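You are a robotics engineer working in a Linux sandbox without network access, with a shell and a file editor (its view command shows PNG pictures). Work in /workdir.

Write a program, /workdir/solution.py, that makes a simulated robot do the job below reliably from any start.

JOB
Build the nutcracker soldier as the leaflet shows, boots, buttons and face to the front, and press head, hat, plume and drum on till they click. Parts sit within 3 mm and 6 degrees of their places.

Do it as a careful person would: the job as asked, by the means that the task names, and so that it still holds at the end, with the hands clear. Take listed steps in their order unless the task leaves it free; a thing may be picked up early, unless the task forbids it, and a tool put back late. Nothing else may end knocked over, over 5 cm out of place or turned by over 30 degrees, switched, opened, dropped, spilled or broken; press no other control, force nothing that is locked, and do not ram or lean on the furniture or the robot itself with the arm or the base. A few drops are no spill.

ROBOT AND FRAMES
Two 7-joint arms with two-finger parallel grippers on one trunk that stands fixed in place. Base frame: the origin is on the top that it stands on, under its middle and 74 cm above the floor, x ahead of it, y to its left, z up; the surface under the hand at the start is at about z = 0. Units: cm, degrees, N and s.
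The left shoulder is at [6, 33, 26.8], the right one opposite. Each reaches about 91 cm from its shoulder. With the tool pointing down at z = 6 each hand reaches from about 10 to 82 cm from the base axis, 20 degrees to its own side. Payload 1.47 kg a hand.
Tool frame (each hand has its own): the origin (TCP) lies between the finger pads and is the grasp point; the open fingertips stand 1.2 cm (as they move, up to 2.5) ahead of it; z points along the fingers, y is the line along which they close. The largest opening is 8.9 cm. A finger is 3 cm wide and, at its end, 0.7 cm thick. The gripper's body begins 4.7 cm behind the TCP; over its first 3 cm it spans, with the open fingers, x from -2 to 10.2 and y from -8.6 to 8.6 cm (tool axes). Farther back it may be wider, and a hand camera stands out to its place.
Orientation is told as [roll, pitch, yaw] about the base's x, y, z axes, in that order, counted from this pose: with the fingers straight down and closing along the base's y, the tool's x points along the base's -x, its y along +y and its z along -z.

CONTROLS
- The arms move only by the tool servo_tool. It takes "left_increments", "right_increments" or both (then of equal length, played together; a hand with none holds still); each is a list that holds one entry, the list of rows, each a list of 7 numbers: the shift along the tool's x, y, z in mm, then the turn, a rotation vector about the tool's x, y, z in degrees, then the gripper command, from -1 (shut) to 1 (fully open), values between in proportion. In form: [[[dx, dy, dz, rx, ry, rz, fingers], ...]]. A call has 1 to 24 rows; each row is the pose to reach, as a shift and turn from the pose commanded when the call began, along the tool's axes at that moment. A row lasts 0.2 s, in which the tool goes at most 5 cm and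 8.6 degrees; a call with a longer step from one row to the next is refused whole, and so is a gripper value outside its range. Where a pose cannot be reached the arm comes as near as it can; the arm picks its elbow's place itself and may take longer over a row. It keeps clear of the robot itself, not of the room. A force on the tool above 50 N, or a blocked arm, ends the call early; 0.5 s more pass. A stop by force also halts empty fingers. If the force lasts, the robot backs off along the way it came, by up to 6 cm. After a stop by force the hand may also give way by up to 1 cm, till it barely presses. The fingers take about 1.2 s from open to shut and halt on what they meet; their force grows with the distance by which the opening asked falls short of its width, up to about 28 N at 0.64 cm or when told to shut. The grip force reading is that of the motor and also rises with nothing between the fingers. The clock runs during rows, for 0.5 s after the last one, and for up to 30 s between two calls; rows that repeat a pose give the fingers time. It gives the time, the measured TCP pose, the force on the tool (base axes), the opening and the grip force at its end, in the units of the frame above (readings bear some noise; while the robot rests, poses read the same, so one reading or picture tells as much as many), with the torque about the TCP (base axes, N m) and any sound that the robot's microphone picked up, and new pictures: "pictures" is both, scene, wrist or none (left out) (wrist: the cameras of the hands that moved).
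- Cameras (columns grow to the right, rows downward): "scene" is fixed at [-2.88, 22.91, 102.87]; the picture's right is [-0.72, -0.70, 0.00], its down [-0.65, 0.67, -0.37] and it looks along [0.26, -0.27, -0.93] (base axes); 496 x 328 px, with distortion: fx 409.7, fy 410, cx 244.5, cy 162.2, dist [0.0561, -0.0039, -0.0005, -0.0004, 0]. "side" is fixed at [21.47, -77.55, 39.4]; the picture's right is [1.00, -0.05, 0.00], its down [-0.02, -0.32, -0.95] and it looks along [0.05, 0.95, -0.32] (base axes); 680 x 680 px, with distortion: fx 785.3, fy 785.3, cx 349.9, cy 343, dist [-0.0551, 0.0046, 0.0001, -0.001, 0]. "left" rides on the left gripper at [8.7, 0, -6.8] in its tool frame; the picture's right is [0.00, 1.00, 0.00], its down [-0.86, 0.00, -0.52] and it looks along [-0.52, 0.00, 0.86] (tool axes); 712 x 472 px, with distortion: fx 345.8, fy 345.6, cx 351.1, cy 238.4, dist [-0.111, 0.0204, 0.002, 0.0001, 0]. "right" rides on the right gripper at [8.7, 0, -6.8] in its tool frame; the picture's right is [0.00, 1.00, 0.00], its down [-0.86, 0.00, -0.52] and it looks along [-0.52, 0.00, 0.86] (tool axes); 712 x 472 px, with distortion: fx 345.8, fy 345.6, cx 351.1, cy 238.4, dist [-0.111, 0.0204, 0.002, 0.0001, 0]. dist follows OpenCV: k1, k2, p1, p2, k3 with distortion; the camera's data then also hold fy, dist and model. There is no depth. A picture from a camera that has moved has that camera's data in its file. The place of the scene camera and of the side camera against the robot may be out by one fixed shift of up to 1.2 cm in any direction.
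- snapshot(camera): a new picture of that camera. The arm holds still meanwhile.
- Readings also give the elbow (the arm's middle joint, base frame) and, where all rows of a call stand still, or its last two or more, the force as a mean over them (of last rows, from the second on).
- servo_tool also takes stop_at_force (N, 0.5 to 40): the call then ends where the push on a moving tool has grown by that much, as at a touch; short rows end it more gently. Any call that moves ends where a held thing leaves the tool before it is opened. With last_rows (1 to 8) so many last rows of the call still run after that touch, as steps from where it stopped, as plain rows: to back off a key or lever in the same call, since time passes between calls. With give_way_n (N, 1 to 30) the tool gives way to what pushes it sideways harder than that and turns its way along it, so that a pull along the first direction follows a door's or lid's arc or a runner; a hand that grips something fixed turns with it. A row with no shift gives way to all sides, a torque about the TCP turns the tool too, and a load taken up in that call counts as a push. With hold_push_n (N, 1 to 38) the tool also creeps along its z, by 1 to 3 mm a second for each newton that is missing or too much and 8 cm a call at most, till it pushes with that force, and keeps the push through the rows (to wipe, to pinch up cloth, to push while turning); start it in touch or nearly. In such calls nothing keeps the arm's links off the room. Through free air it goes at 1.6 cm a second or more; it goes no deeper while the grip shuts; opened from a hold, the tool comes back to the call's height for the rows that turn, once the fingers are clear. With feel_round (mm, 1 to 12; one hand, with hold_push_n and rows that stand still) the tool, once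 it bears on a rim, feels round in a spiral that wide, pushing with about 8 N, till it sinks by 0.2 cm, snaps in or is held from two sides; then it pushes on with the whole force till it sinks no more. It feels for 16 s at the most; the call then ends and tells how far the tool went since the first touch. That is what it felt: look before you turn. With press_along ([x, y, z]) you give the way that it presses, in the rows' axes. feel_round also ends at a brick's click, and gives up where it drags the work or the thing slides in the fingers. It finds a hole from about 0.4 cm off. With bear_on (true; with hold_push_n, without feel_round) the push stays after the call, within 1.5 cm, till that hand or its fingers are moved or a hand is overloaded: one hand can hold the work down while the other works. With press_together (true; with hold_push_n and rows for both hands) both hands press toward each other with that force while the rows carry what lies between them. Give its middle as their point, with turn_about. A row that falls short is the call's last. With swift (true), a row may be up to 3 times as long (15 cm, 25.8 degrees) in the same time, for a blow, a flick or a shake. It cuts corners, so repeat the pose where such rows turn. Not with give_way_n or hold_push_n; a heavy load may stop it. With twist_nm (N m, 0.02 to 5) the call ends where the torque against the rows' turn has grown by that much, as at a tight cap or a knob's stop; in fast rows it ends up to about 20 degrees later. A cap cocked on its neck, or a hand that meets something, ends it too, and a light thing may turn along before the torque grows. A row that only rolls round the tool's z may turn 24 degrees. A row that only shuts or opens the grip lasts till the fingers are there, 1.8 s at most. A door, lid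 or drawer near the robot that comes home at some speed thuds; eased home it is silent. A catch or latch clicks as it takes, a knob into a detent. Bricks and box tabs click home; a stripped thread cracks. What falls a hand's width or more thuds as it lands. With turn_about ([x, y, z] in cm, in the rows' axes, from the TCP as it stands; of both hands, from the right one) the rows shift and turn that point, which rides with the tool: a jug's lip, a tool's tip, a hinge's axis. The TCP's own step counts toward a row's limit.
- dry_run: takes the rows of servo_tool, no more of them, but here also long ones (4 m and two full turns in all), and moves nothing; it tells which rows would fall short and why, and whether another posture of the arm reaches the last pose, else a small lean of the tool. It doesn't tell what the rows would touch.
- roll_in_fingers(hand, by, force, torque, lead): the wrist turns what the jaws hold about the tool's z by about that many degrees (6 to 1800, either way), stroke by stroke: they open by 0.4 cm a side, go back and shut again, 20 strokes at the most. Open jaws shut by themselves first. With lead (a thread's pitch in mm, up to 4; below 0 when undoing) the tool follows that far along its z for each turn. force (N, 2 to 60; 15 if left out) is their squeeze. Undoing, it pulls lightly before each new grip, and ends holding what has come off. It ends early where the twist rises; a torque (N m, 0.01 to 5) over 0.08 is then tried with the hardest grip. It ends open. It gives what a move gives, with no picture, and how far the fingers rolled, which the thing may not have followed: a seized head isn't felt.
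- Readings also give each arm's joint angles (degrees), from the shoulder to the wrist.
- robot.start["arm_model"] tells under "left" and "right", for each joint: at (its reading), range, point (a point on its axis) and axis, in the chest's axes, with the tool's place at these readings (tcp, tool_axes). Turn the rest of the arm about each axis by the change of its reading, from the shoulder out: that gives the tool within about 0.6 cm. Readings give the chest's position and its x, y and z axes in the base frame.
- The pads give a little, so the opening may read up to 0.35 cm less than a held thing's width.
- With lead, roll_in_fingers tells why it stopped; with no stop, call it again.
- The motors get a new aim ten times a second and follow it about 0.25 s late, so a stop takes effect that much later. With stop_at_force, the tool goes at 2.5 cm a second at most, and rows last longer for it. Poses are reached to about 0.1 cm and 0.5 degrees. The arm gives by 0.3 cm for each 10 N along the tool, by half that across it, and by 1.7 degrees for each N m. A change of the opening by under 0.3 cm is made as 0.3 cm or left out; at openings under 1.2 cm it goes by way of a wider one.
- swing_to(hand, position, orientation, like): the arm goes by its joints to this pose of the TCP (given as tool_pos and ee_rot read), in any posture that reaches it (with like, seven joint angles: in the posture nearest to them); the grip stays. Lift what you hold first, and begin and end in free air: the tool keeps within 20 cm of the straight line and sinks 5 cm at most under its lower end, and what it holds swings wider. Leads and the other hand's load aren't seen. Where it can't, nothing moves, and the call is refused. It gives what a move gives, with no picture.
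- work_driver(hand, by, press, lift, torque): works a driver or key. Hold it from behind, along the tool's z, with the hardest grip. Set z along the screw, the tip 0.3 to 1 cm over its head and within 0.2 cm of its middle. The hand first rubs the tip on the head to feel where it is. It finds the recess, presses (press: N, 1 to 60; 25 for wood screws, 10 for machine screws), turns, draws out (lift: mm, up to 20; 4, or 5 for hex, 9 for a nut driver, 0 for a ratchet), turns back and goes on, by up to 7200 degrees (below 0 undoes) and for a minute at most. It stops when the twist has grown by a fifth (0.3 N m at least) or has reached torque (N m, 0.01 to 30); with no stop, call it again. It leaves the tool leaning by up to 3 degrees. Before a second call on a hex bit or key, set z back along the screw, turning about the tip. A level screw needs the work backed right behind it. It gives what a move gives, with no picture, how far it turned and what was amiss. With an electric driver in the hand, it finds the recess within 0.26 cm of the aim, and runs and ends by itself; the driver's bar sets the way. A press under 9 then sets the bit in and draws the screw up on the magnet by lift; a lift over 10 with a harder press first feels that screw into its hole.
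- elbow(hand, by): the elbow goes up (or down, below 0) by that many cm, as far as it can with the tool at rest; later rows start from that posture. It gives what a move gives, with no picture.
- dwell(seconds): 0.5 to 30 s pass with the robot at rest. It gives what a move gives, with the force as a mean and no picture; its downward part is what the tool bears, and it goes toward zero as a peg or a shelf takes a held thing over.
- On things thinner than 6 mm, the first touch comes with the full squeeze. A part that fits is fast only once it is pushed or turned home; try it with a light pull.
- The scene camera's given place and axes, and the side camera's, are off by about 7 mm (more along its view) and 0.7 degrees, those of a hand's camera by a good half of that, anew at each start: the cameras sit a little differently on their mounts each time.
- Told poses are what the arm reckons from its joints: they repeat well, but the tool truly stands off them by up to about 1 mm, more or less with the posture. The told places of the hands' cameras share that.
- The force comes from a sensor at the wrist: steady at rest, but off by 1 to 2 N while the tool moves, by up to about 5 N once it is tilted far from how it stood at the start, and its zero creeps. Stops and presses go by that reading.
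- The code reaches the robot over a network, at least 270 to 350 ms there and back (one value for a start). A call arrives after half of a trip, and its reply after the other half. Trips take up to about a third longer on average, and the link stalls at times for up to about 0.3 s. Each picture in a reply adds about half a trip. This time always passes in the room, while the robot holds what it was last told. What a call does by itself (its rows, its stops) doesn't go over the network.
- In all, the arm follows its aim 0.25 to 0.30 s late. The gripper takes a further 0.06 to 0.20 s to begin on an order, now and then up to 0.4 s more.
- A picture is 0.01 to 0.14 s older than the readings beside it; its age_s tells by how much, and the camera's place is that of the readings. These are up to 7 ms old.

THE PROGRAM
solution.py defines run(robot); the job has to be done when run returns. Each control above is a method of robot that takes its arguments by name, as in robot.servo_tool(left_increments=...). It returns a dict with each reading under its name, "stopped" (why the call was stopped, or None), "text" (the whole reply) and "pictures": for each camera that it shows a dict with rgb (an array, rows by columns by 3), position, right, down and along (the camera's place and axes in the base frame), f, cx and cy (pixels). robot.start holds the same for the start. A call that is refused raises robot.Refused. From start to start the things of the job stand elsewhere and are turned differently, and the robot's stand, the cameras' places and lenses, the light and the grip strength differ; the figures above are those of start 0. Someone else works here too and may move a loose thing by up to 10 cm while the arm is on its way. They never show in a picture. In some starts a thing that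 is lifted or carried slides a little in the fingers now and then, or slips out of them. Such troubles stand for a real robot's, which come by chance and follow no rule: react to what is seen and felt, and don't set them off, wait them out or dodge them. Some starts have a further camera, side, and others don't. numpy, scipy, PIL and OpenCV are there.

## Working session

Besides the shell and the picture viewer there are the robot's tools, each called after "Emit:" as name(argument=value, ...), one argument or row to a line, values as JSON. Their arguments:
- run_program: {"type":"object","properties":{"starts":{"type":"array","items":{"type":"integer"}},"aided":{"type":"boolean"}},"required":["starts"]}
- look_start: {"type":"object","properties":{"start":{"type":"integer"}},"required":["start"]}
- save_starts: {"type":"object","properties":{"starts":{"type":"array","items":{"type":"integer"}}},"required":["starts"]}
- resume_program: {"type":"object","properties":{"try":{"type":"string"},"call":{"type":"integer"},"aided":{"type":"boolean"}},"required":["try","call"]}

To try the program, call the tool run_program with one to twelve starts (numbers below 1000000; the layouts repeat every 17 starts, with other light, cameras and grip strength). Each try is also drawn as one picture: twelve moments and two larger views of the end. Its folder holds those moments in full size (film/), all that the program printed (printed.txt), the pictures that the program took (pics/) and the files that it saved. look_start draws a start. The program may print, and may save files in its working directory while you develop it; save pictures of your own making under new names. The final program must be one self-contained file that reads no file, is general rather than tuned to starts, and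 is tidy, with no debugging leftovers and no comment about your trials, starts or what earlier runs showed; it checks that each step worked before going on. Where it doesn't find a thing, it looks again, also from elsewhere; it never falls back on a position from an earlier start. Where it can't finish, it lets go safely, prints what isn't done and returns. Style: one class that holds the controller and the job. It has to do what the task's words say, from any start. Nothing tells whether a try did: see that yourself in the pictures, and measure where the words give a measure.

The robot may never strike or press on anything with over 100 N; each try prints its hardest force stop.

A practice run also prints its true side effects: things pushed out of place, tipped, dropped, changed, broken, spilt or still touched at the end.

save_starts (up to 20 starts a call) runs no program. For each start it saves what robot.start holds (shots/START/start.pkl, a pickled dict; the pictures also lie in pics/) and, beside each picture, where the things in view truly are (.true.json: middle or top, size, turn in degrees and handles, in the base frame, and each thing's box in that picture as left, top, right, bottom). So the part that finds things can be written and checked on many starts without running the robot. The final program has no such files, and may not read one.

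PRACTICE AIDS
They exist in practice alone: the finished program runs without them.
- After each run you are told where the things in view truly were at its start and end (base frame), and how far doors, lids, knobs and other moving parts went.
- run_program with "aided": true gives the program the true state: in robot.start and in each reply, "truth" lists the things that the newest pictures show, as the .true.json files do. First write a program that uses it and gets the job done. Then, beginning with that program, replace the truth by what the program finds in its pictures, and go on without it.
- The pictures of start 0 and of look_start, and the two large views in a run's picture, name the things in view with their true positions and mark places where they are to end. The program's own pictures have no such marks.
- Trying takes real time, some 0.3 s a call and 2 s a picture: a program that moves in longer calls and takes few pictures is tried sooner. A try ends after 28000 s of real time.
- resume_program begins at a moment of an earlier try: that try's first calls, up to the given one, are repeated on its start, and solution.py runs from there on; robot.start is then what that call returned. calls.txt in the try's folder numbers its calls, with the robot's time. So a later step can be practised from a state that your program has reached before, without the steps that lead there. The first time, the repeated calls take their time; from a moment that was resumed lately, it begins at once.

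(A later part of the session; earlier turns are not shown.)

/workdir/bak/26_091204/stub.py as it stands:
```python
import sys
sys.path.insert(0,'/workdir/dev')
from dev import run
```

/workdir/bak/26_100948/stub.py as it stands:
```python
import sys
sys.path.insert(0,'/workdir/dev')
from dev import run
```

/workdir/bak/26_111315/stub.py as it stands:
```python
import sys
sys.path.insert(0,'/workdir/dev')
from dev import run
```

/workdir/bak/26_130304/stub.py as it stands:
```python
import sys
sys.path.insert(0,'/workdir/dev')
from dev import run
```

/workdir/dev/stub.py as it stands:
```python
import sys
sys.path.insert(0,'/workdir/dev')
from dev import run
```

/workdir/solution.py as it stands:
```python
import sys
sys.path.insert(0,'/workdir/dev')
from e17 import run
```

View /workdir/view/a.png

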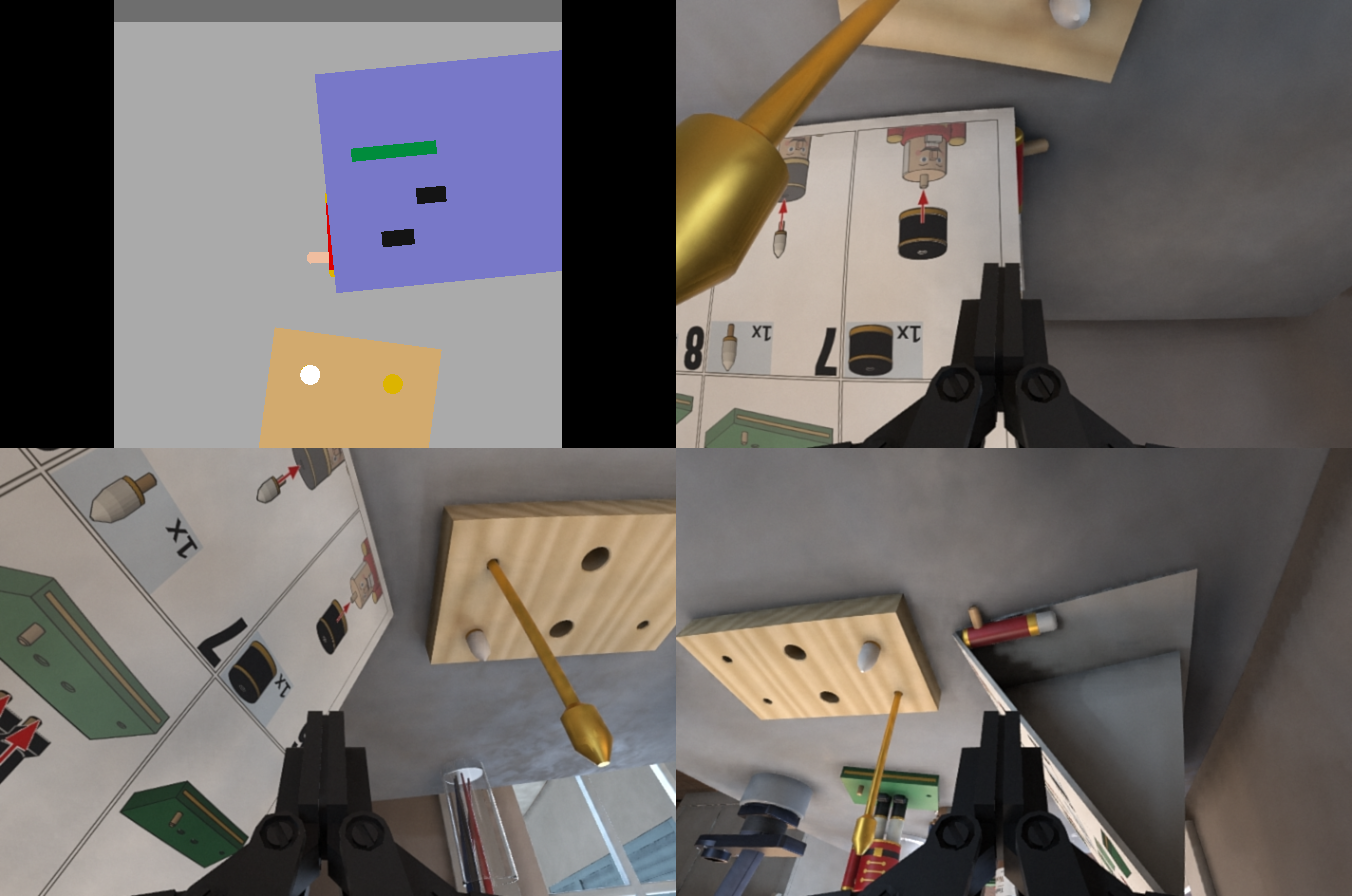

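```bash
cd /workdir/dev; grep -E "INJECT|DROPPED|CAUGHT|SHOVE|closely|refind|plan |reach|failed|gone|SLID" ../runs/026_start1002/notes.txt | grep "other arm" | head -16 | cut -c1-150; cat fb.py | head -50
```

```text
189 634 other arm plan 1.6 left coat 4.1 [   1.38   -0.      7.13 -178.46    0.     23.49]
198 657 other arm INJECT other arm [47.79 32.4   7.69] z 23
200 662 other arm DROPPED other arm
200 662 other arm put failed
207 686 other arm refind other arm True [45.42 25.06  1.16] 90
213 710 other arm closely other arm True 3 [45.38 24.95  1.03] 90
217 720 other arm plan None
217 720 other arm reach other arm 4 None
224 770 other arm refind other arm True [45.42 25.11  1.23] 91
230 795 other arm closely other arm True 3 [45.39 25.19  1.27] 93
232 803 other arm plan None
232 803 other arm reach other arm 4 None
238 852 other arm refind other arm True [45.4  25.08  1.19] 91
244 878 other arm closely other arm True 3 [45.41 25.09  1.16] 90
248 889 other arm plan None
248 889 other arm reach other arm 10 left 41.3 136
"""benchmark: can a fallen part be had again?  usage: fb.py first last"""
from tp import *
from st import top
from mont import mont
LAY=[0,1,2,3,4,5,6,8,9,10,11,12,13,14,15,16]
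class Stop(Exception): pass
def case(k):
    rng=np.random.default_rng(k); b=world(LAY[k%16]); b.note=lambda *a:None
    order=[]
    for kind,seats in STEPS.items():
        ts=[t for t in b.things.values() if t.kind==kind]; ts=[ts[i] for i in rng.permutation(len(ts))]; order+=list(zip(ts,seats))
    j=rng.integers(len(order))
    for t,s in order[:j]: t.pose=b.goal(s); t.seat=s
    t=order[j][0]; c=b.middle(t); slabs=[b.things['rack'],b.things['plinth']]
    obs=b.obstacles([t.name,'leaflet','glass','tin'])+STAND+placed([block((-21,21),(0,.3),(0,30),at=BOARD),block((-21,21),(-5,12),(0,5))],b.things['leaflet'].pose)+placed([bound(0,15,3.5)],b.things['glass'].pose)+placed([bound(0,12,5.4)],b.things['tin'].pose)
    for _ in range(500):
        up=t.kind in('hat','drum','coat','head') and rng.random()<.3
        sp=rng.uniform(0,360) if t.kind not in('leg','arm','head') else rng.choice([90,270] if t.kind!='arm' else [0,180])+rng.normal()*8
        P=resting(t.shape,np.array([(0,0,rng.uniform(0,360),0 if up else tl,sp) for tl in range(80,101)],float)[[10]].repeat(1,0))[0]
        if not up:
            h=rng.uniform(0,360); Ps=resting(t.shape,np.array([(0,0,h,tl,sp) for tl in range(75,106)],float)); P=Ps[transform(Ps,(0,0,t.shape.height/2))[:,2].argmin()]
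        P=moved_by(P,(c+rng.normal(size=3)*3-transform(P,(0,0,t.shape.height/2)))*[1,1,0]); pts=lambda P:transform(P,t.shape.points[::3])
        fl=floor_under(transform(P,(0,0,t.shape.height/2)),slabs); P=moved_by(P,fl*Z+.02*Z)
        if distance_to(obs,pts(P)).min()<0: continue
        a=rng.uniform(0,6.28); d=np.array([np.cos(a),np.sin(a),0])*.1
        for _ in range(int(rng.exponential(7)*10)):
            Q=moved_by(P,d); f=floor_under(transform(Q,(0,0,t.shape.height/2)),slabs)
            if f<fl:
                for _ in range(80):
                    Q=moved_by(Q,d)
                    if distance_to(obs,pts(moved_by(Q,(f-fl)*Z))).min()>0: break
                else: break
                Q=moved_by(Q,(f-fl)*Z); fl=f
            if distance_to(obs,pts(Q)).min()<0: break
            P=Q
        t.pose=P; m=b.middle(t)
        if m[0]>-5 and m[1]<b.things['glass'].pose[1,3]+10: return b,t,order[j][1]
def pickable(b,t):
    g,own=grasp_choices(t.shape,t.pose); u=np.isfinite(own); best=np.inf
    for gape in (GAPE,NARROW_GAPE):
        t.gape=gape; c=b.tightness(t.pose@g[u],t,gape,.12); T=(t.pose@g[u])[np.isfinite(c)]; T=T[np.random.default_rng(0).permutation(len(T))[:160]]
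        for i in range(0,len(T),20):
            for h in HANDS:
                x=b.path_costs(h,t,b.pick_paths(t,T[i:i+20]),gape).min(); best=min(best,x)
                if x<MARGINAL: return 'W' if gape==GAPE else 'N'
    return 'M' if best<np.inf else None
def shove(b,t):
    got=[]; ch=b.cheapest
    def stop(*a): raise Stop
    b.set_fingers=stop; b.cheapest=lambda *a:(got.append(ch(*a)),got[-1])[1]
```

```bash
cd /workdir/dev; sed 's/from dev import run/from e14 import run/' stub.py > ../solution.py; python -c "import e14"
```

```text
(no output)
```

Emit:
run_program(
  starts=[106,101,107,108,110,111,112,1010,1011,1012],
  aided=true,
)

```text
start 106: the program ran to its end; ended at 1463 s after 442 calls; force stops 0; side effects: none; picture: runs/030_start106/film.png
truly, at the start (base frame, cm): nutcracker plinth middle [31.6, -3.6, 1.6], turned -79.0 degrees; booted leg middle [26.4, 11.3, 1.0], turned 36.0 degrees; booted leg middle [18.1, -10.6, 4.8], turned -72.0 degrees; soldier coat middle [5.6, -10.5, 3.9], turned 127.0 degrees; soldier arm middle [20.3, 35.3, 3.7], turned 57.0 degrees; soldier arm middle [11.2, 20.7, 3.7], turned -139.0 degrees; gilt staff middle [34.3, 21.2, 8.3], turned -85.0 degrees; soldier head middle [13.4, -21.9, 2.6], turned -58.0 degrees; soldier hat middle [29.8, -16.7, 1.9], turned -145.0 degrees; hat plume middle [33.7, 27.1, 3.2], turned -85.0 degrees; toy drum middle [26.1, -31.9, 1.4], turned -174.0 degrees; nutcracker leaflet middle [52.3, -3.5, 13.3], turned -98.0 degrees; drying rack middle [27.0, 23.5, 1.2], turned -85.0 degrees; art brush middle [34.0, 48.2, 12.6], turned -72.0 degrees; art brush middle [35.0, 48.8, 12.6], turned -40.0 degrees; art brush middle [35.5, 50.5, 12.6], turned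 8.0 degrees
truly, at the end (base frame, cm): nutcracker plinth middle [31.6, -3.6, 1.6], turned -78.0 degrees; booted leg middle [31.6, -2.3, 5.3], turned -78.0 degrees; booted leg middle [32.1, -4.8, 5.3], turned -77.0 degrees; soldier coat middle [32.3, -3.4, 12.7], turned -79.0 degrees; soldier arm middle [32.9, -6.0, 11.6], turned -80.0 degrees; soldier arm middle [31.8, -0.7, 11.6], turned 98.0 degrees; gilt staff middle [29.2, 1.6, 8.2], turned 161.0 degrees; soldier head middle [32.1, -3.5, 17.8], turned -80.0 degrees; soldier hat middle [32.3, -3.4, 20.9], turned -17.0 degrees; hat plume middle [32.3, -3.4, 23.6], turned 176.0 degrees; toy drum middle [29.7, -8.4, 3.2], turned -72.0 degrees
The soldier is built.
real 1472 cpu 134 mem 223

start 101: the program ran to its end; ended at 1921 s after 535 calls; force stops 0; side effects: none; picture: runs/030_start101/film.png
truly, at the start (base frame, cm): nutcracker plinth middle [20.3, -2.7, 1.6], turned 157.0 degrees; booted leg middle [19.6, 13.9, 1.0], turned -1.0 degrees; booted leg middle [35.7, 35.7, 1.0], turned 161.0 degrees; soldier coat middle [11.7, 12.1, 3.9], turned -93.0 degrees; soldier arm middle [5.0, 14.3, 3.7], turned -119.0 degrees; soldier arm middle [48.1, 31.7, 3.7], turned 125.0 degrees; gilt staff middle [34.1, 21.1, 8.3], turned -98.0 degrees; soldier head middle [24.5, -14.8, 2.6], turned -125.0 degrees; soldier hat middle [35.3, -10.9, 1.9], turned -75.0 degrees; hat plume middle [34.8, 27.0, 3.2], turned -98.0 degrees; toy drum middle [19.5, -22.2, 1.4], turned -113.0 degrees; nutcracker leaflet middle [52.2, 5.2, 13.3], turned -84.0 degrees; drying rack middle [27.4, 24.9, 1.2], turned -98.0 degrees; art brush middle [34.0, 53.2, 12.6], turned -72.0 degrees; art brush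 middle [35.0, 53.8, 12.6], turned -40.0 degrees; art brush middle [35.5, 55.5, 12.6], turned 8.0 degrees
truly, at the end (base frame, cm): nutcracker plinth middle [20.2, -2.5, 1.6], turned 157.0 degrees; booted leg middle [18.9, -2.2, 5.3], turned 156.0 degrees; booted leg middle [21.2, -3.2, 5.3], turned 156.0 degrees; soldier coat middle [19.8, -3.2, 12.7], turned 158.0 degrees; soldier arm middle [5.0, 14.3, 3.7], turned -119.0 degrees; soldier arm middle [23.0, -4.2, 11.5], turned -19.0 degrees; gilt staff middle [34.1, 21.1, 8.3], turned -98.0 degrees; soldier head middle [24.5, -14.8, 2.6], turned -125.0 degrees; soldier hat middle [35.3, -10.9, 1.9], turned -75.0 degrees; hat plume middle [34.7, 27.0, 3.2], turned -98.0 degrees; toy drum middle [19.5, -22.2, 1.4], turned -113.0 degrees
Not done: staff, plume, hat, drum, head, one arm, other arm
real 1960 cpu 287 mem 308

start 107: the program ran to its end; ended at 1793 s after 549 calls; force stops 0; side effects: none; picture: runs/030_start107/film.png
truly, at the start (base frame, cm): nutcracker plinth middle [35.5, -1.6, 1.6], turned -51.0 degrees; booted leg middle [18.5, 26.1, 2.3], turned 108.0 degrees; booted leg middle [45.1, 18.5, 4.8], turned 63.0 degrees; soldier coat middle [31.8, -35.5, 3.9], turned -39.0 degrees; soldier arm middle [15.0, 4.2, 3.7], turned -111.0 degrees; soldier arm middle [17.7, 17.1, 3.7], turned -109.0 degrees; gilt staff middle [38.1, 22.3, 8.3], turned -90.0 degrees; soldier head middle [24.2, -16.5, 2.6], turned -78.0 degrees; soldier hat middle [21.1, -6.4, 1.9], turned -91.0 degrees; hat plume middle [38.2, 28.3, 3.2], turned -90.0 degrees; toy drum middle [36.0, -18.3, 1.4], turned -80.0 degrees; art brush middle [39.0, 48.2, 12.6], turned -72.0 degrees; art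 brush middle [40.0, 48.8, 12.6], turned -40.0 degrees; drying rack middle [31.1, 25.4, 1.2], turned -90.0 degrees; art brush middle [40.5, 50.5, 12.6], turned 8.0 degrees; art brush middle [39.8, 51.5, 12.5], turned 5.0 degrees
truly, at the end (base frame, cm): nutcracker plinth middle [35.9, -0.9, 1.6], turned -50.0 degrees; booted leg middle [37.0, -1.6, 5.3], turned -51.0 degrees; booted leg middle [35.4, 0.3, 5.3], turned -52.0 degrees; soldier coat middle [36.6, -0.4, 12.7], turned -52.0 degrees; soldier arm middle [38.3, -2.4, 11.6], turned -53.0 degrees; soldier arm middle [34.7, 1.5, 11.6], turned 126.0 degrees; gilt staff middle [31.6, 2.6, 8.2], turned 87.0 degrees; soldier head middle [36.4, -0.5, 17.8], turned -53.0 degrees; soldier hat middle [36.6, -0.4, 20.9], turned 66.0 degrees; hat plume middle [36.6, -0.4, 23.6], turned -25.0 degrees; toy drum middle [36.5, -6.0, 3.2], turned -56.0 degrees
Not done: one arm
real 1757 cpu 161 mem 220

start 108: the program ran to its end; ended at 1563 s after 476 calls; force stops 0; side effects: none; picture: runs/030_start108/film.png
truly, at the start (base frame, cm): nutcracker plinth middle [21.9, 6.6, 1.6], turned -43.0 degrees; booted leg middle [3.0, 10.1, 1.1], turned -59.0 degrees; booted leg middle [9.1, 22.6, 4.8], turned 51.0 degrees; soldier coat middle [-1.7, -13.6, 3.9], turned 137.0 degrees; soldier arm middle [39.3, 26.9, 3.7], turned -100.0 degrees; soldier arm middle [14.1, -10.5, 3.7], turned 150.0 degrees; gilt staff middle [30.7, 22.8, 8.3], turned -92.0 degrees; soldier head middle [16.8, -27.1, 1.9], turned -103.0 degrees; soldier hat middle [27.1, -7.2, 1.9], turned 5.0 degrees; hat plume middle [30.8, 28.7, 3.2], turned -92.0 degrees; toy drum middle [25.8, -22.4, 1.4], turned -103.0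 degrees; art brush middle [30.0, 48.8, 12.6], turned -40.0 degrees; art brush middle [29.0, 48.2, 12.6], turned -72.0 degrees; art brush middle [30.5, 50.5, 12.6], turned 8.0 degrees; art brush middle [29.8, 51.5, 12.5], turned 5.0 degrees; nutcracker leaflet middle [50.2, -0.8, 13.3], turned -89.0 degrees
truly, at the end (base frame, cm): nutcracker plinth middle [21.8, 6.7, 1.6], turned -43.0 degrees; booted leg middle [22.9, 6.1, 5.3], turned -46.0 degrees; booted leg middle [21.0, 7.8, 5.3], turned -44.0 degrees; soldier coat middle [22.3, 7.3, 12.7], turned -43.0 degrees; soldier arm middle [24.3, 5.5, 11.6], turned -41.0 degrees; soldier arm middle [20.2, 8.8, 11.6], turned 134.0 degrees; gilt staff middle [16.8, 9.6, 8.2], turned 107.0 degrees; soldier head middle [22.1, 7.1, 17.8], turned -42.0 degrees; soldier hat middle [22.3, 7.3, 20.9], turned 9.0 degrees; hat plume middle [22.3, 7.3, 23.6], turned -176.0 degrees; toy drum middle [23.0, 1.7, 3.2], turned 169.0 degrees
Not done: one arm
real 1551 cpu 206 mem 248

start 110: the program ran to its end; ended at 1823 s after 577 calls; force stops 0; side effects: none; picture: runs/030_start110/film.png
truly, at the start (base frame, cm): nutcracker plinth middle [34.9, 0.6, 1.6], turned -21.0 degrees; booted leg middle [16.6, 32.3, 1.0], turned -41.0 degrees; booted leg middle [23.5, 11.1, 1.4], turned 141.0 degrees; soldier coat middle [9.9, -16.9, 3.9], turned 149.0 degrees; soldier arm middle [44.2, 12.5, 3.7], turned -151.0 degrees; soldier arm middle [14.4, 2.8, 3.7], turned 0.0 degrees; gilt staff middle [38.7, 19.1, 8.3], turned -90.0 degrees; soldier head middle [26.8, -24.4, 1.9], turned -138.0 degrees; soldier hat middle [32.8, -12.6, 1.9], turned -58.0 degrees; hat plume middle [38.5, 25.0, 3.2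], turned -90.0 degrees; toy drum middle [44.0, -22.0, 1.4], turned -97.0 degrees; art brush middle [39.0, 48.2, 12.6], turned -72.0 degrees; nutcracker leaflet middle [60.7, -1.0, 13.3], turned -90.0 degrees; art brush middle [40.0, 48.8, 12.6], turned -40.0 degrees; art brush middle [40.5, 50.5, 12.6], turned 8.0 degrees; art brush middle [39.8, 51.5, 12.5], turned 5.0 degrees
truly, at the end (base frame, cm): nutcracker plinth middle [34.8, 0.5, 1.6], turned -20.0 degrees; booted leg middle [33.7, 1.3, 5.3], turned -22.0 degrees; booted leg middle [36.1, 0.4, 5.3], turned -21.0 degrees; soldier coat middle [35.1, 1.3, 12.7], turned -21.0 degrees; soldier arm middle [32.5, 1.9, 11.6], turned 157.0 degrees; soldier arm middle [37.6, 0.3, 11.6], turned -21.0 degrees; gilt staff middle [29.2, 1.3, 8.2], turned 153.0 degrees; soldier head middle [35.0, 1.1, 17.8], turned -21.0 degrees; soldier hat middle [35.1, 1.3, 20.9], turned 56.0 degrees; hat plume middle [35.1, 1.3, 23.6], turned -67.0 degrees; toy drum middle [38.0, -3.5, 3.2], turned -24.0 degrees
Not done: other arm
real 1789 cpu 231 mem 280

start 111: the program ran to its end; ended at 1757 s after 532 calls; force stops 0; side effects: none; picture: runs/030_start111/film.png
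truly, at the start (base frame, cm): nutcracker plinth middle [37.0, 6.9, 1.6], turned 22.0 degrees; booted leg middle [45.8, 37.7, 1.1], turned 26.0 degrees; booted leg middle [43.7, 35.9, 4.8], turned -116.0 degrees; soldier coat middle [16.5, 0.2, 3.9], turned -53.0 degrees; soldier arm middle [20.3, 21.2, 3.7], turned 20.0 degrees; soldier arm middle [33.3, 18.8, 3.7], turned -90.0 degrees; gilt staff middle [36.0, 28.8, 8.3], turned -87.0 degrees; soldier head middle [19.0, -15.4, 1.9], turned -175.0 degrees; soldier hat middle [42.7, -8.6, 1.9], turned -5.0 degrees; hat plume middle [35.5, 34.7, 3.2], turned -87.0 degrees; toy drum middle [43.9, -14.9, 1.4], turned -93.0 degrees; drying rack middle [28.6, 31.3, 1.2], turned -87.0 degrees; art brush middle [39.0, 58.2, 12.6], turned -72.0 degrees; art brush middle [40.0, 58.8, 12.6], turned -40.0 degrees; nutcracker leaflet middle [60.1, 8.9, 13.3], turned -91.0 degrees; art brush middle [40.5, 60.5, 12.6], turned 8.0 degrees
truly, at the end (base frame, cm): nutcracker plinth middle [36.9, 6.7, 1.6], turned 23.0 degrees; booted leg middle [35.6, 6.5, 5.3], turned 20.0 degrees; booted leg middle [37.9, 7.5, 5.3], turned 21.0 degrees; soldier coat middle [36.6, 7.5, 12.7], turned 23.0 degrees; soldier arm middle [39.1, 8.5, 11.6], turned 23.0 degrees; soldier arm middle [34.1, 6.5, 11.6], turned -156.0 degrees; gilt staff middle [32.2, 3.4, 8.2], turned -160.0 degrees; soldier head middle [36.7, 7.2, 17.8], turned 23.0 degrees; soldier hat middle [36.6, 7.5, 20.9], turned 67.0 degrees; hat plume middle [36.6, 7.5, 23.6], turned -155.0 degrees; toy drum middle [41.9, 5.8, 3.2], turned -23.0 degrees
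The soldier is built.
real 1670 cpu 175 mem 291

start 112: the program ran to its end; ended at 2053 s after 644 calls; force stops 0; side effects: none; picture: runs/030_start112/film.png
truly, at the start (base frame, cm): nutcracker plinth middle [27.0, 8.0, 1.6], turned -110.0 degrees; booted leg middle [36.8, 47.7, 1.1], turned 154.0 degrees; booted leg middle [25.6, 24.3, 4.8], turned -32.0 degrees; soldier coat middle [14.5, 1.6, 3.9], turned -159.0 degrees; soldier arm middle [5.6, 22.0, 3.7], turned -87.0 degrees; soldier arm middle [7.8, 15.2, 3.7], turned -139.0 degrees; gilt staff middle [31.5, 29.5, 8.3], turned -86.0 degrees; soldier head middle [7.6, -17.7, 1.9], turned -180.0 degrees; soldier hat middle [30.9, -8.4, 1.9], turned -109.0 degrees; hat plume middle [30.9, 35.3, 3.2], turned -86.0 degrees; toy drum middle [31.3, -19.8, 1.4], turned -73.0 degrees; art brush middle [30.0, 58.8, 12.6], turned -40.0 degrees; art brush middle [29.0, 58.2, 12.6], turned -72.0 degrees; art brush middle [30.5, 60.5, 12.6], turned 8.0 degrees; art brush middle [29.8, 61.5, 12.5], turned 5.0 degrees; nutcracker leaflet middle [50.0, 10.2, 13.3], turned -92.0 degrees
truly, at the end (base frame, cm): nutcracker plinth middle [27.0, 8.0, 1.6], turned -111.0 degrees; booted leg middle [26.9, 6.8, 5.3], turned -114.0 degrees; booted leg middle [27.8, 9.1, 5.3], turned -112.0 degrees; soldier coat middle [27.8, 7.7, 12.7], turned -111.0 degrees; soldier arm middle [28.5, 10.3, 11.6], turned 67.0 degrees; soldier arm middle [26.8, 5.2, 11.6], turned -110.0 degrees; gilt staff middle [28.0, 13.5, 8.2], turned 80.0 degrees; soldier head middle [27.6, 7.8, 17.8], turned -110.0 degrees; soldier hat middle [27.8, 7.7, 20.9], turned -24.0 degrees; hat plume middle [27.8, 7.7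, 23.6], turned -170.0 degrees; toy drum middle [22.9, 5.0, 3.2], turned 101.0 degrees
Not done: other arm
real 2133 cpu 311 mem 303

start 1010: the program ran to its end; ended at 1611 s after 497 calls; force stops 0; side effects: none; picture: runs/030_start1010/film.png
truly, at the start (base frame, cm): nutcracker plinth middle [32.6, -1.9, 1.6], turned -59.0 degrees; booted leg middle [53.6, 24.4, 1.5], turned -86.0 degrees; booted leg middle [41.9, 12.5, 4.8], turned 40.0 degrees; soldier coat middle [11.5, -20.6, 3.9], turned 179.0 degrees; soldier arm middle [22.7, 13.2, 3.7], turned -65.0 degrees; soldier arm middle [19.9, 4.5, 3.7], turned -151.0 degrees; gilt staff middle [42.2, 24.7, 8.3], turned -81.0 degrees; soldier head middle [20.8, -21.1, 1.9], turned 167.0 degrees; soldier hat middle [42.6, -15.8, 1.9], turned -72.0 degrees; hat plume middle [41.1, 30.5, 3.2], turned -81.0 degrees; toy drum middle [34.4, -21.1, 1.4], turned 66.0 degrees; drying rack middle [34.7, 26.4, 1.2], turned -81.0 degrees; nutcracker leaflet middle [58.8, -4.6, 13.3], turned -91.0 degrees; art brush middle [39.0, 48.2, 12.6], turned -72.0 degrees; art brush middle [40.0, 48.8, 12.6], turned -40.0 degrees; art brush middle [40.5, 50.5, 12.6], turned 8.0 degrees
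truly, at the end (base frame, cm): nutcracker plinth middle [32.7, -1.9, 1.6], turned -59.0 degrees; booted leg middle [33.6, -2.9, 5.3], turned -60.0 degrees; booted leg middle [32.3, -0.7, 5.3], turned -59.0 degrees; soldier coat middle [33.4, -1.5, 12.7], turned -59.0 degrees; soldier arm middle [32.0, 0.8, 11.6], turned 119.0 degrees; soldier arm middle [34.7, -3.8, 11.6], turned -60.0 degrees; gilt staff middle [28.8, 2.3, 8.2], turned 162.0 degrees; soldier head middle [33.2, -1.7, 17.8], turned -58.0 degrees; soldier hat middle [33.4, -1.5, 20.9], turned -131.0 degrees; hat plume middle [33.4, -1.5, 23.6], turned -2.0 degrees; toy drum middle [32.6, -7.1, 3.2], turned 84.0 degrees
The soldier is built.
real 1567 cpu 195 mem 280

start 1011: the program ran to its end; ended at 1766 s after 539 calls; force stops 0; side effects: none; picture: runs/030_start1011/film.png
truly, at the start (base frame, cm): nutcracker plinth middle [34.9, 0.6, 1.6], turned -21.0 degrees; booted leg middle [16.6, 32.3, 1.0], turned -41.0 degrees; booted leg middle [23.5, 11.1, 1.4], turned 141.0 degrees; soldier coat middle [9.9, -16.9, 3.9], turned 149.0 degrees; soldier arm middle [44.2, 12.5, 3.7], turned -151.0 degrees; soldier arm middle [14.4, 2.8, 3.7], turned 0.0 degrees; gilt staff middle [38.7, 19.1, 8.3], turned -90.0 degrees; soldier head middle [26.8, -24.4, 1.9], turned -138.0 degrees; soldier hat middle [32.8, -12.6, 1.9], turned -58.0 degrees; hat plume middle [38.5, 25.0, 3.2], turned -90.0 degrees; toy drum middle [44.0, -22.0, 1.4], turned -97.0 degrees; nutcracker leaflet middle [60.7, -1.0, 13.3], turned -90.0 degrees; drying rack middle [31.5, 22.0, 1.2], turned -90.0 degrees; art brush middle [39.0, 48.2, 12.6], turned -72.0 degrees; art brush middle [40.0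, 48.8, 12.6], turned -40.0 degrees; wood stain tin middle [36.5, -49.0, 5.9], turned -105.0 degrees
truly, at the end (base frame, cm): nutcracker plinth middle [34.9, 0.8, 1.6], turned -21.0 degrees; booted leg middle [33.8, 1.5, 5.3], turned -21.0 degrees; booted leg middle [36.2, 0.6, 5.3], turned -20.0 degrees; soldier coat middle [35.2, 1.5, 12.7], turned -20.0 degrees; soldier arm middle [32.7, 2.4, 11.6], turned 161.0 degrees; soldier arm middle [37.7, 0.6, 11.6], turned -19.0 degrees; gilt staff middle [29.2, 1.7, 8.2], turned 57.0 degrees; soldier head middle [35.1, 1.3, 17.8], turned -19.0 degrees; soldier hat middle [35.2, 1.5, 20.9], turned -31.0 degrees; hat plume middle [35.2, 1.5, 23.6], turned -168.0 degrees; toy drum middle [37.9, -3.4, 3.2], turned -28.0 degrees
The soldier is built.
real 1846 cpu 360 mem 285

start 1012: the program ran to its end; ended at 1336 s after 369 calls; force stops 0; side effects: none; picture: runs/030_start1012/film.png
truly, at the start (base frame, cm): nutcracker plinth middle [37.0, 6.9, 1.6], turned 22.0 degrees; booted leg middle [45.8, 37.7, 1.1], turned 26.0 degrees; booted leg middle [43.7, 35.9, 4.8], turned -116.0 degrees; soldier coat middle [16.5, 0.2, 3.9], turned -53.0 degrees; soldier arm middle [20.3, 21.2, 3.7], turned 20.0 degrees; soldier arm middle [33.3, 18.8, 3.7], turned -90.0 degrees; gilt staff middle [36.0, 28.8, 8.3], turned -87.0 degrees; soldier head middle [19.0, -15.4, 1.9], turned -175.0 degrees; soldier hat middle [42.7, -8.6, 1.9], turned -5.0 degrees; hat plume middle [35.5, 34.7, 3.2], turned -87.0 degrees; toy drum middle [43.9, -14.9, 1.4], turned -93.0 degrees; nutcracker leaflet middle [60.1, 8.9, 13.3], turned -91.0 degrees; drying rack middle [28.6, 31.3, 1.2], turned -87.0 degrees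; art brush middle [39.0, 58.2, 12.6], turned -72.0 degrees; wood stain tin middle [36.5, -39.0, 5.9], turned -105.0 degrees; art brush middle [40.0, 58.8, 12.6], turned -40.0 degrees
truly, at the end (base frame, cm): nutcracker plinth middle [37.1, 6.8, 1.6], turned 22.0 degrees; booted leg middle [35.8, 6.6, 5.3], turned 22.0 degrees; booted leg middle [38.1, 7.5, 5.3], turned 22.0 degrees; soldier coat middle [36.8, 7.5, 12.7], turned 22.0 degrees; soldier arm middle [14.0, 13.9, 3.7], turned 21.0 degrees; soldier arm middle [33.3, 18.8, 3.7], turned -90.0 degrees; gilt staff middle [36.0, 28.8, 8.3], turned -87.0 degrees; soldier head middle [19.0, -15.4, 1.9], turned -175.0 degrees; soldier hat middle [42.7, -8.6, 1.9], turned -5.0 degrees; hat plume middle [35.5, 34.7, 3.2], turned -87.0 degrees; toy drum middle [43.9, -14.9, 1.4], turned -93.0 degrees
Not done: staff, plume, hat, drum, head, one arm, other arm
real 1385 cpu 282 mem 325
```

```bash
cd /workdir/dev; export OMP_NUM_THREADS=1; python res.py 030; for s in 107 108 110 112; do echo "== $s"; grep -E "standup|audit staff|reach staff .* None|audit (one|other) arm|reach (one|other) arm|STOP [^t]" ../runs/030_start$s/notes.txt | awk 'f||/staff/{f=1;print}' | sed -e 's/audit staff [0-9.]* \[[^]]*\]/S/' -e 's/audit \(one\|other\) arm [0-9.]* \[[^]]*\]/\1/' -e 's/^\([0-9]*\) [0-9]* \(next\|lean\|staff\|one arm\|other arm\)/\1/' | awk '{ printf "%s |", $0 } END {print ""}' | sed -e 's/  */ /g' -e 's/ s -\?0.0//g'; done
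```

```text
030_start101 n535 t1921 {'SLID': 1, 'recover': 7, 'put failed': 1, 'gone': 1, 'REFUSED': 1} arm[-5.9 -0.3 -0.1] y-176 t8; arm[-0.6 -0.3 -0.1] y4 t8; head[ -8.8   9.1 -15.2] y78 t0; hat[-17.2   1.  -19. ] y0 t0; plume[ -1.8 -33.6 -20.3] y0 t0; staff[  2.  -26.    0.1] y0 t2; drum[-11.4  21.2  -1.8] y0 t0
030_start1010 n497 t1610 {'DROPPED': 3, 'recover': 6, 'put failed': 3, 'REFUSED': 1, 'thud': 2, 'snap': 7} arm[ 0.  -0.1 -0. ] y-1 t2; arm[-0. -0. -0.] y-2 t3
030_start1011 n539 t1766 {'SLID': 2, 'DROPPED': 5, 'recover': 9, 'put failed': 4, 'take failed': 1, 'thud': 4, 'snap': 8} arm[ 0.  0. -0.] y2 t1; arm[ 0.  -0.1 -0. ] y2 t1; head[ 0.  -0.   0.1] y2 t0
030_start1012 n369 t1336 {'SLID': 1, 'DROPPED': 3, 'recover': 5, 'put failed': 4, 'take failed': 3, 'REFUSED': 2, 'thud': 2} arm[-1.7 11.7 -7.9] y-112 t0; arm[ 3.6 11.7 -7.9] y68 t0; head[-25.1 -14.4 -15.8] y163 t90; hat[ -0.6 -17.2 -19. ] y0 t0; plume[  9.   25.7 -20.3] y0 t0; staff[12.8 22.   0.1] y0 t2; drum[ -6.1 -19.9  -1.8] y0 t0
030_start106 n442 t1462 {'recover': 1, 'snap': 6} arm[-0. -0. -0.] y-2 t2; arm[-0.2 -0.  -0. ] y-4 t3; head[ 0.  -0.1  0.1] y-2 t0
030_start107 n549 t1793 {'SLID': 2, 'recover': 1, 'put failed': 3, 'REFUSED': 1, 'snap': 8} leg[0.  0.1 0. ] y-2 t0; coat[0.1 0.1 0. ] y-2 t0; arm[ 0.1  0.1 -0. ] y-3 t3; arm[ 0.  -0.2 -0. ] y-4 t9; head[0.  0.1 0.1] y-3 t0; staff[ 0.2  0.2 -0. ] y0 t2
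030_start108 n476 t1563 {'recover': 2, 'REFUSED': 1, 'snap': 8} leg[-0.  0.  0.] y-3 t0; arm[ 0.  0. -0.] y2 t0; arm[ 0.  -0.4 -0. ] y-3 t10
030_start110 n577 t1823 {'recover': 3, 'snap': 7} leg[-0.1  0.1  0. ] y-2 t0; arm[-0.  -0.3 -0. ] y-3 t11
030_start111 n532 t1756 {'DROPPED': 3, 'recover': 5, 'put failed': 3, 'REFUSED': 2, 'thud': 3, 'snap': 8} leg[-0.  0.  0.] y-2 t0; leg[-0.  0.  0.] y-3 t0; arm[ 0.1 -0.  -0. ] y0 t3; arm[-0.   0.1 -0. ] y1 t2
030_start112 n644 t2053 {'recover': 4, 'take failed': 5, 'REFUSED': 6, 'snap': 7} leg[-0.1  0.   0. ] y-3 t0; arm[0. 0. 0.] y1 t3; arm[-0.  -0.2  0. ] y-2 t7; staff[ 0.1  0.2 -0. ] y0 t2
== 107
349 S t 3.2 1.34 |353 standup 1.41 [-0.98 16.06] |359 S t 1.4 0.61 |378 S t 1.4 0.62 |378 one t 1.9 s -0.1 0.32 |378 other t 2.1 0.55 |378 reach other arm 81 right -0.5 7 |392 other t 1.5 0.25 |398 S t 1.5 0.65 |398 one t 1.6 s -0.1 0.26 |398 other t 1.6 0.27 |404 standup 1.41 [-0.97 16.06] |413 S t 3.3 1.39 |417 standup 1.41 [-0.95 16.01] |427 S t 1.6 0.74 |434 S t 1.9 0.83 |439 standup 1.41 [-0.96 16.02] |450 S t 2.6 1.07 |456 standup 1.41 [-0.97 16.03] |464 S t 0.1 0.06 |471 S t 0.1 0.05 |477 standup 1.41 [-0.97 16.04] |486 S t 2.2 0.96 |492 standup 1.41 [-0.97 16.05] |500 S t 1.1 0.61 |507 S t 1.2 0.57 |513 S t 1.9 0.88 |513 one t 7.9 1.32 |513 other t 2.0 0.33 |517 one t 9.0 s 0.1 1.50 |519 one t 8.8 s 0.1 1.47 |521 one t 8.9 s 0.1 1.48 |523 one t 9.0 s 0.1 1.49 |525 one t 8.9 s 0.1 1.49 |527 one t 8.9 s 0.1 1.49 |529 one t 9.1 s 0.1 1.51 |533 standup 1.41 [-0.88 15.83] |541 S t 1.4 0.62 |547 S t 1.5 0.70 |547 one t 8.1 s 0.1 1.34 |547 other t 2.2 0.37 |
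== 108
323 S t 1.1 0.39 |342 S t 1.5 0.71 |342 one t 2.2 0.60 |342 other t 2.0 0.50 |342 reach one arm 2 left 24.7 5 |344 one t 2.9 0.64 |344 reach one arm 4 left 24.9 7 |346 one t 2.9 0.66 |346 reach one arm 4 left 24.9 7 |348 one t 2.9 0.67 |350 S t 1.6 0.79 |350 one t 2.1 0.62 |350 other t 1.8 0.48 |354 standup 1.4 [-0.87 15.89] |361 S t 2.4 1.04 |365 standup 1.36 [-0.86 15.8 ] |371 S t 0.4 0.32 |374 S t 0.9 0.45 |378 standup 1.4 [-0.87 15.88] |385 S t 3.5 1.55 |394 standup 1.4 [-0.97 16.01] |403 S t 0.6 0.23 |406 S t 0.9 0.28 |410 standup 1.4 [-0.87 15.88] |417 S t 2.7 1.22 |424 standup 1.4 [-0.97 16.01] |433 S t 0.5 0.17 |436 S t 0.6 0.24 |438 S t 0.5 0.34 |438 one t 8.7 s 0.2 1.45 |438 other t 2.2 0.59 |442 one t 9.5 s 0.3 1.58 |444 one t 9.6 s 0.3 1.61 |446 one t 9.6 s 0.3 1.60 |448 one t 9.6 s 0.3 1.60 |448 reach other arm 110 left -0.7 75 |456 other t 0.9 0.17 |458 S t 0.4 0.26 |458 one t 9.7 s 0.3 1.61 |458 other t 1.1 0.19 |468 S t 0.2 0.21 |468 one t 9.4 s 0.3 1.56 |468 other t 1.0 0.17 |474 S t 0.5 0.30 |474 one t 9.5 s 0.3 1.58 |474 other t 0.7 0.12 |
== 110
318 S t 0.1 0.14 |351 S t 0.1 0.11 |351 one t 2.1 0.35 |351 other t 2.2 0.53 |355 S t 0.2 0.27 |355 one t 2.1 s -0.1 0.34 |355 other t 2.4 0.49 |359 S t 0.1 0.11 |359 one t 2.0 s -0.1 0.34 |359 other t 2.3 0.58 |359 reach other arm 14 right -0.1 32 |374 other t 3.1 0.56 |376 other t 2.8 0.62 |378 other t 2.8 0.69 |383 S t 0.1 0.17 |383 one t 1.9 s -0.1 0.32 |383 other t 3.3 0.55 |389 standup 1.39 [-0.97 16.04] |400 S t 2.8 1.11 |406 standup 1.35 [-0.95 16.01] |412 S t 2.9 1.19 |418 standup 1.35 [-0.95 16. ] |424 S t 0.1 0.07 |427 S t 0.1 0.11 |431 standup 1.39 [-0.97 16.03] |438 S t 3.2 1.36 |442 standup 1.39 [-0.95 16. ] |448 S t 0.1 0.18 |451 S t 0.1 0.10 |455 standup 1.39 [-0.97 16.03] |462 S t 3.0 1.27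 |466 standup 1.35 [-0.96 16.02] |472 S t 2.1 0.95 |476 standup 1.39 [-0.96 16.02] |482 S t 2.5 1.05 |486 standup 1.39 [-0.95 16.01] |492 S t 1.4 0.66 |495 S t 1.4 0.65 |497 S t 1.4 0.67 |497 one t 1.8 s -0.1 0.58 |497 other t 8.1 s 0.2 1.36 |497 reach one arm 43 left 0.1 11 |509 one t 1.0 0.16 |511 other t 8.4 s 0.3 1.41 |513 other t 8.2 s 0.3 1.37 |513 reach other arm 22 right -0.2 52 |528 other t 7.5 s 0.1 1.26 |534 other t 7.2 s 0.1 1.20 |539 S t 1.8 0.83 |539 one t 0.8 0.14 |539 other t 7.4 s 0.1 1.23 |545 standup 1.39 [-0.96 15.99] |551 S t 2.7 1.15 |555 standup 1.39 [-0.86 15.85] |561 S t 3.3 1.36 |567 standup 1.39 [-0.95 16. ] |573 S t 0.1 0.14 |575 S t 0.3 0.17 |575 one t 1.2 0.20 |575 other t 10.6 s 0.2 1.77 |
== 112
463 S t 3.8 1.49 |467 standup 1.4 [-0.89 15.9 ] |475 S t 1.5 0.70 |496 S t 0.2 0.11 |496 one t 1.9 0.31 |496 other t 6.7 s -0.1 1.12 |498 other t 7.0 s -0.1 1.16 |500 other t 7.1 s -0.1 1.19 |502 other t 7.2 s -0.1 1.20 |504 other t 7.1 1.19 |506 other t 7.1 1.18 |508 other t 7.2 1.19 |510 S t 0.3 0.11 |510 one t 2.3 0.38 |510 other t 7.0 1.17 |514 standup 1.4 [-0.97 16.05] |523 S t 2.7 1.12 |527 standup 1.4 [-0.96 16. ] |535 S t 2.3 0.91 |539 standup 1.4 [-0.89 15.9 ] |547 S t 2.3 1.02 |551 standup 1.4 [-0.96 15.98] |559 S t 3.5 1.47 |563 standup 1.4 [-0.95 15.97] |571 S t 0.1 0.05 |574 S t 0.2 0.10 |578 standup 1.4 [-0.97 16.03] |587 S t 2.0 0.80 |590 S t 2.0 0.77 |594 standup 1.4 [-0.97 16.04] |603 S t 3.4 1.38 |609 standup 1.4 [-0.89 15.9 ] |617 S t 1.4 0.54 |620 S t 1.4 0.56 |622 S t 1.4 0.64 |622 one t 1.9 0.47 |622 other t 5.1 1.03 |626 S t 1.3 0.55 |626 one t 2.5 0.52 |626 other t 6.4 1.17 |642 S t 1.4 0.57 |642 one t 2.2 s -0.1 0.49 |642 other t 6.2 1.09 |
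```

```bash
cd /workdir/dev; for s in 101 1012; do echo "== $s"; grep -E " (one|other) arm " ../runs/030_start$s/notes.txt | grep -vE " firm | base | hidden" | cut -c1-140 | head -44; done
```

```text
== 101
200 732 one arm plan 1.6 left coat 4.2 [   1.38   -0.      7.13 -178.46    0.     23.49]
206 747 one arm inspect 0.08 2.1 []
210 756 one arm grip [ 0.09  0.03  0.01  0.15 -0.2  -0.38]
212 764 one arm line True [ 6.09 -0.07  2.5  -0.14 -0.06  0.2 ] [ 0.01 -0.02 -0.01 -0.1  -0.03  0.01]
213 767 one arm line True [ 2.05 -0.03  0.17 -0.15 -0.04  0.21] [ 0.01 -0.02  0.   -0.11 -0.01  0.01]
214 770 one arm slide 1.2 1.71 [ 0.26  0.    0.   -0.01  2.01  0.  ] [ 0.1 -0.3 -0.3]
215 772 one arm line True [ 2.1   0.01  0.14 -0.11 -0.09  0.23] [ 0.01 -0.02  0.01 -0.07 -0.05  0.03]
216 774 one arm line True [ 2.12 -0.    0.26 -0.11 -0.1   0.23] [ 0.01 -0.02  0.01 -0.07 -0.07  0.02]
217 776 one arm slide 1.2 1.81 [ 0.35  0.02 -0.   -0.09  2.77  0.  ] [ 0.3 -0.1  0. ]
218 778 one arm line True [ 2.09  0.03  0.21 -0.09  0.03 -0.29] [ 0.01 -0.01  0.01 -0.05 -0.04  0.  ]
219 780 one arm line True [ 2.07  0.02  0.1  -0.12 -0.03 -0.28] [ 0.   -0.01  0.01 -0.09  0.    0.01]
220 783 one arm slide 1.2 1.33 [ 0.07  0.07  0.01 -0.45  0.48  0.  ] [ 0.2 -0.1 -0.3]
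221 785 one arm slide 0.8 1.12 [ 0.16  0.06  0.02 -0.4   1.09  0.  ] [ 0.3 -0.1  0.1]
222 788 one arm slide 0.35 1.30 [ 0.51  0.11  0.01 -0.68  3.9   0.01] [ 1.5 -0.4  1.8]
223 790 one arm line True [ 2.02  0.02  0.02 -0.14  0.05  0.22] [ 0.01 -0.02  0.   -0.11 -0.02  0.  ]
224 792 one arm line True [ 1.94 -0.13  0.11 -0.23  0.04  0.24] [ 0.01 -0.03  0.   -0.19 -0.02  0.03]
225 795 one arm slide 1.2 1.89 [ 0.39  0.04 -0.01 -0.22  3.1   0.  ] [-0.1 -0.2 -0.1]
226 797 one arm line True [ 1.99 -0.06  0.11 -0.21  0.05  0.23] [ 0.01 -0.03  0.   -0.17 -0.01  0.01]
227 798 one arm line True [ 2.06  0.08  0.14 -0.12  0.03  0.23] [ 0.01 -0.02  0.   -0.09 -0.02  0.01]
228 801 one arm slide 1.2 1.47 [ 0.14  0.05  0.01 -0.3   0.98  0.  ] [ 0.5 -0.3 -0.3]
229 803 one arm slide 0.8 1.26 [ 0.27  0.04  0.02 -0.23  1.98  0.  ] [ 0.5 -0.4  0.1]
230 806 one arm line True [ 1.99  0.1   0.11  0.12  0.13 -0.01] [ 0.01 -0.01  0.   -0.04 -0.03  0.02]
231 807 one arm line True [ 1.95 -0.01  0.32  0.04  0.15 -0.01] [ 0.   -0.02  0.   -0.12 -0.    0.01]
232 810 one arm slide 1.2 1.94 [ 0.42  0.01 -0.01 -0.06  3.36  0.  ] [ 0.3 -0.3  0.2]
233 812 one arm put failed
236 821 one arm audit coat 0.89 [ 0.05  0.06 -0.01] t 0.2 s -0.4 0.26
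236 821 one arm audit one leg 0.77 [ 0.07  0.01 -0.05] t 0.3 s -0.4 0.29
236 821 one arm audit other leg 0.82 [ 0.06 -0.    0.  ] t 0.4 s -2.5 0.43
237 828 one arm SLID 0.98 61 [ 0.06 -0.04 -0.21 -0.24 -0.86  2.94]
237 828 one arm line True [ 6.14  0.04  2.23  0.1  -1.06  2.82] [-0.  0.  0.  0.  0. -0.]
238 831 one arm line True [ 2.1   0.    0.09  0.06 -0.12 -0.03] [0.   0.01 0.   0.04 0.04 0.02]
239 834 one arm slide 1.2 1.48 [ 0.15  0.1   0.   -0.64  1.16  0.  ] [ 0.4  0.  -0.1]
240 836 one arm slide 0.8 1.15 [ 0.21  0.05  0.02 -0.29  1.64  0.01] [ 0.1 -0.3 -0.3]
241 839 one arm line True [ 2.   -0.01  0.07  0.08 -0.11  0.05] [-0.    0.01  0.    0.06  0.05 -0.01]
242 841 one arm line True [ 2.02 -0.01  0.19  0.06 -0.13  0.05] [-0.    0.01  0.01  0.04  0.03  0.  ]
243 843 one arm slide 1.2 1.64 [ 0.27  0.04  0.   -0.27  2.11  0.  ] [ 0.2 -0.1 -0.3]
244 845 one arm line True [ 2.09  0.01  0.2   0.09 -0.16 -0.05] [ 0.    0.01  0.01  0.07 -0.   -0.  ]
245 847 one arm line True [ 1.97  0.03  0.05  0.05 -0.1   0.07] [0.   0.01 0.   0.03 0.06 0.01]
246 850 one arm slide 1.2 1.27 [-0.01  0.07  0.01 -0.42 -0.1   0.  ] [ 0.2  0.5 -0.2]
247 852 one arm slide 0.8 1.04 [ 0.14  0.07  0.02 -0.43  1.03  0.  ] [ 0.2  0.3 -0.6]
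248 854 one arm slide 0.35 1.04 [ 0.41  0.09  0.01 -0.57  3.16  0.01] [ 1.  -0.1  1.4]
249 857 one arm line True [ 2.04 -0.03  0.01  0.12 -0.12  0.06] [0.   0.01 0.   0.1  0.04 0.  ]
250 859 one arm line True [ 2.04 -0.03  0.11  0.07 -0.1   0.04] [-0.    0.01  0.    0.05  0.07 -0.02]
251 862 one arm slide 1.2 1.85 [ 0.38  0.02 -0.01 -0.15  2.98  0.  ] [0.  0.2 0.1]
== 1012
177 630 one arm plan 1.6 right coat 1.0 [  1.05   0.     6.27   0.   180.     0.  ]
179 636 one arm inspect 0.01 0.2 []
183 644 one arm DROPPED one arm
183 644 one arm STOP stopped in row 5 (right hand): the held thing left the tool; the comma
184 647 one arm recover ['one arm']
190 665 one arm refind one arm True [21.18 21.43  3.7 ] 0
190 665 one arm still lost []
195 677 one arm plan 1.6 right coat 1.0 [  1.05   0.     6.27   0.   180.     0.  ]
197 683 one arm inspect 0.02 0.6 []
201 692 one arm grip [-0.04  0.01  0.05 -0.1   0.06  0.8 ]
201 692 one arm INJECT one arm [21.13 21.43  7.75] z 28
202 695 one arm HEARD thud
203 697 one arm DROPPED one arm
205 704 one arm put failed
206 706 one arm recover ['one arm']
213 729 one arm refind one arm True [12.61 24.16  0.9 ] 90
221 751 one arm closely one arm True 2 [12.61 24.12  0.9 ] 90
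221 751 one arm still lost []
222 754 one arm plan 1.6 right None 11.2 [  0.46   2.07   1.87  65.89  52.87 -85.87]
224 788 one arm inspect 0.01 0.2 []
227 794 one arm take failed 3.21
227 794 one arm plan 1.6 right None 13.8 [  0.5    2.24   2.77  40.25 -50.29  69.71]
232 836 one arm inspect 0.01 0.1 []
235 843 one arm take failed 3.21
235 843 one arm plan 1.6 right None 15.3 [  0.47   2.07   1.87  66.04  52.76 -86.06]
240 885 one arm inspect 0.00 0.1 []
243 891 one arm take failed 3.21
243 891 one arm plan 1.6 left None 17.6 [  0.46   2.05   2.5   30.26 -37.83  73.05]
248 936 one arm inspect 0.00 0.0 []
252 945 one arm grip [-0.    0.07 -0.02  0.5   0.31 -1.22]
254 948 one arm REFUSED swing_to it found no way there; nothing moved {'position': array([20., -2., 33.]), 'orientation': array([ -1.9,  46.
256 952 one arm REFUSED swing_to it found no way there; nothing moved {'position': array([20., -2., 33.]), 'orientation': array([ -1.9,  46.
259 963 one arm SLID 0.68 48 [ 0.57  0.56  0.29 18.03 -6.72 -6.05]
259 963 one arm line True [ 1.25  3.56  0.37 18.02 -6.53 -6.08] [ 0.  0.  0.  0.  0. -0.]
259 963 one arm put failed
264 977 one arm audit coat 0.91 [-0.   -0.04  0.03] t 0.1 s 0.3 0.15
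264 977 one arm audit one leg 0.88 [ 0.01 -0.02  0.04] t 0.6 s -0.5 0.24
264 977 one arm audit other leg 0.80 [ 0.01 -0.02  0.03] t 0.5 s 0.9 0.18
264 977 one arm put failed
267 986 one arm audit coat 0.91 [-0.01 -0.04  0.04] t 0.1 s 0.3 0.20
267 986 one arm audit one leg 0.85 [ 0.01 -0.01  0.04] t 0.5 s -0.4 0.21
267 986 one arm audit other leg 0.84 [ 0.02 -0.02  0.04] t 0.6 s 0.4 0.22
269 995 one arm STOP touch
271 999 one arm recover ['one arm']
```

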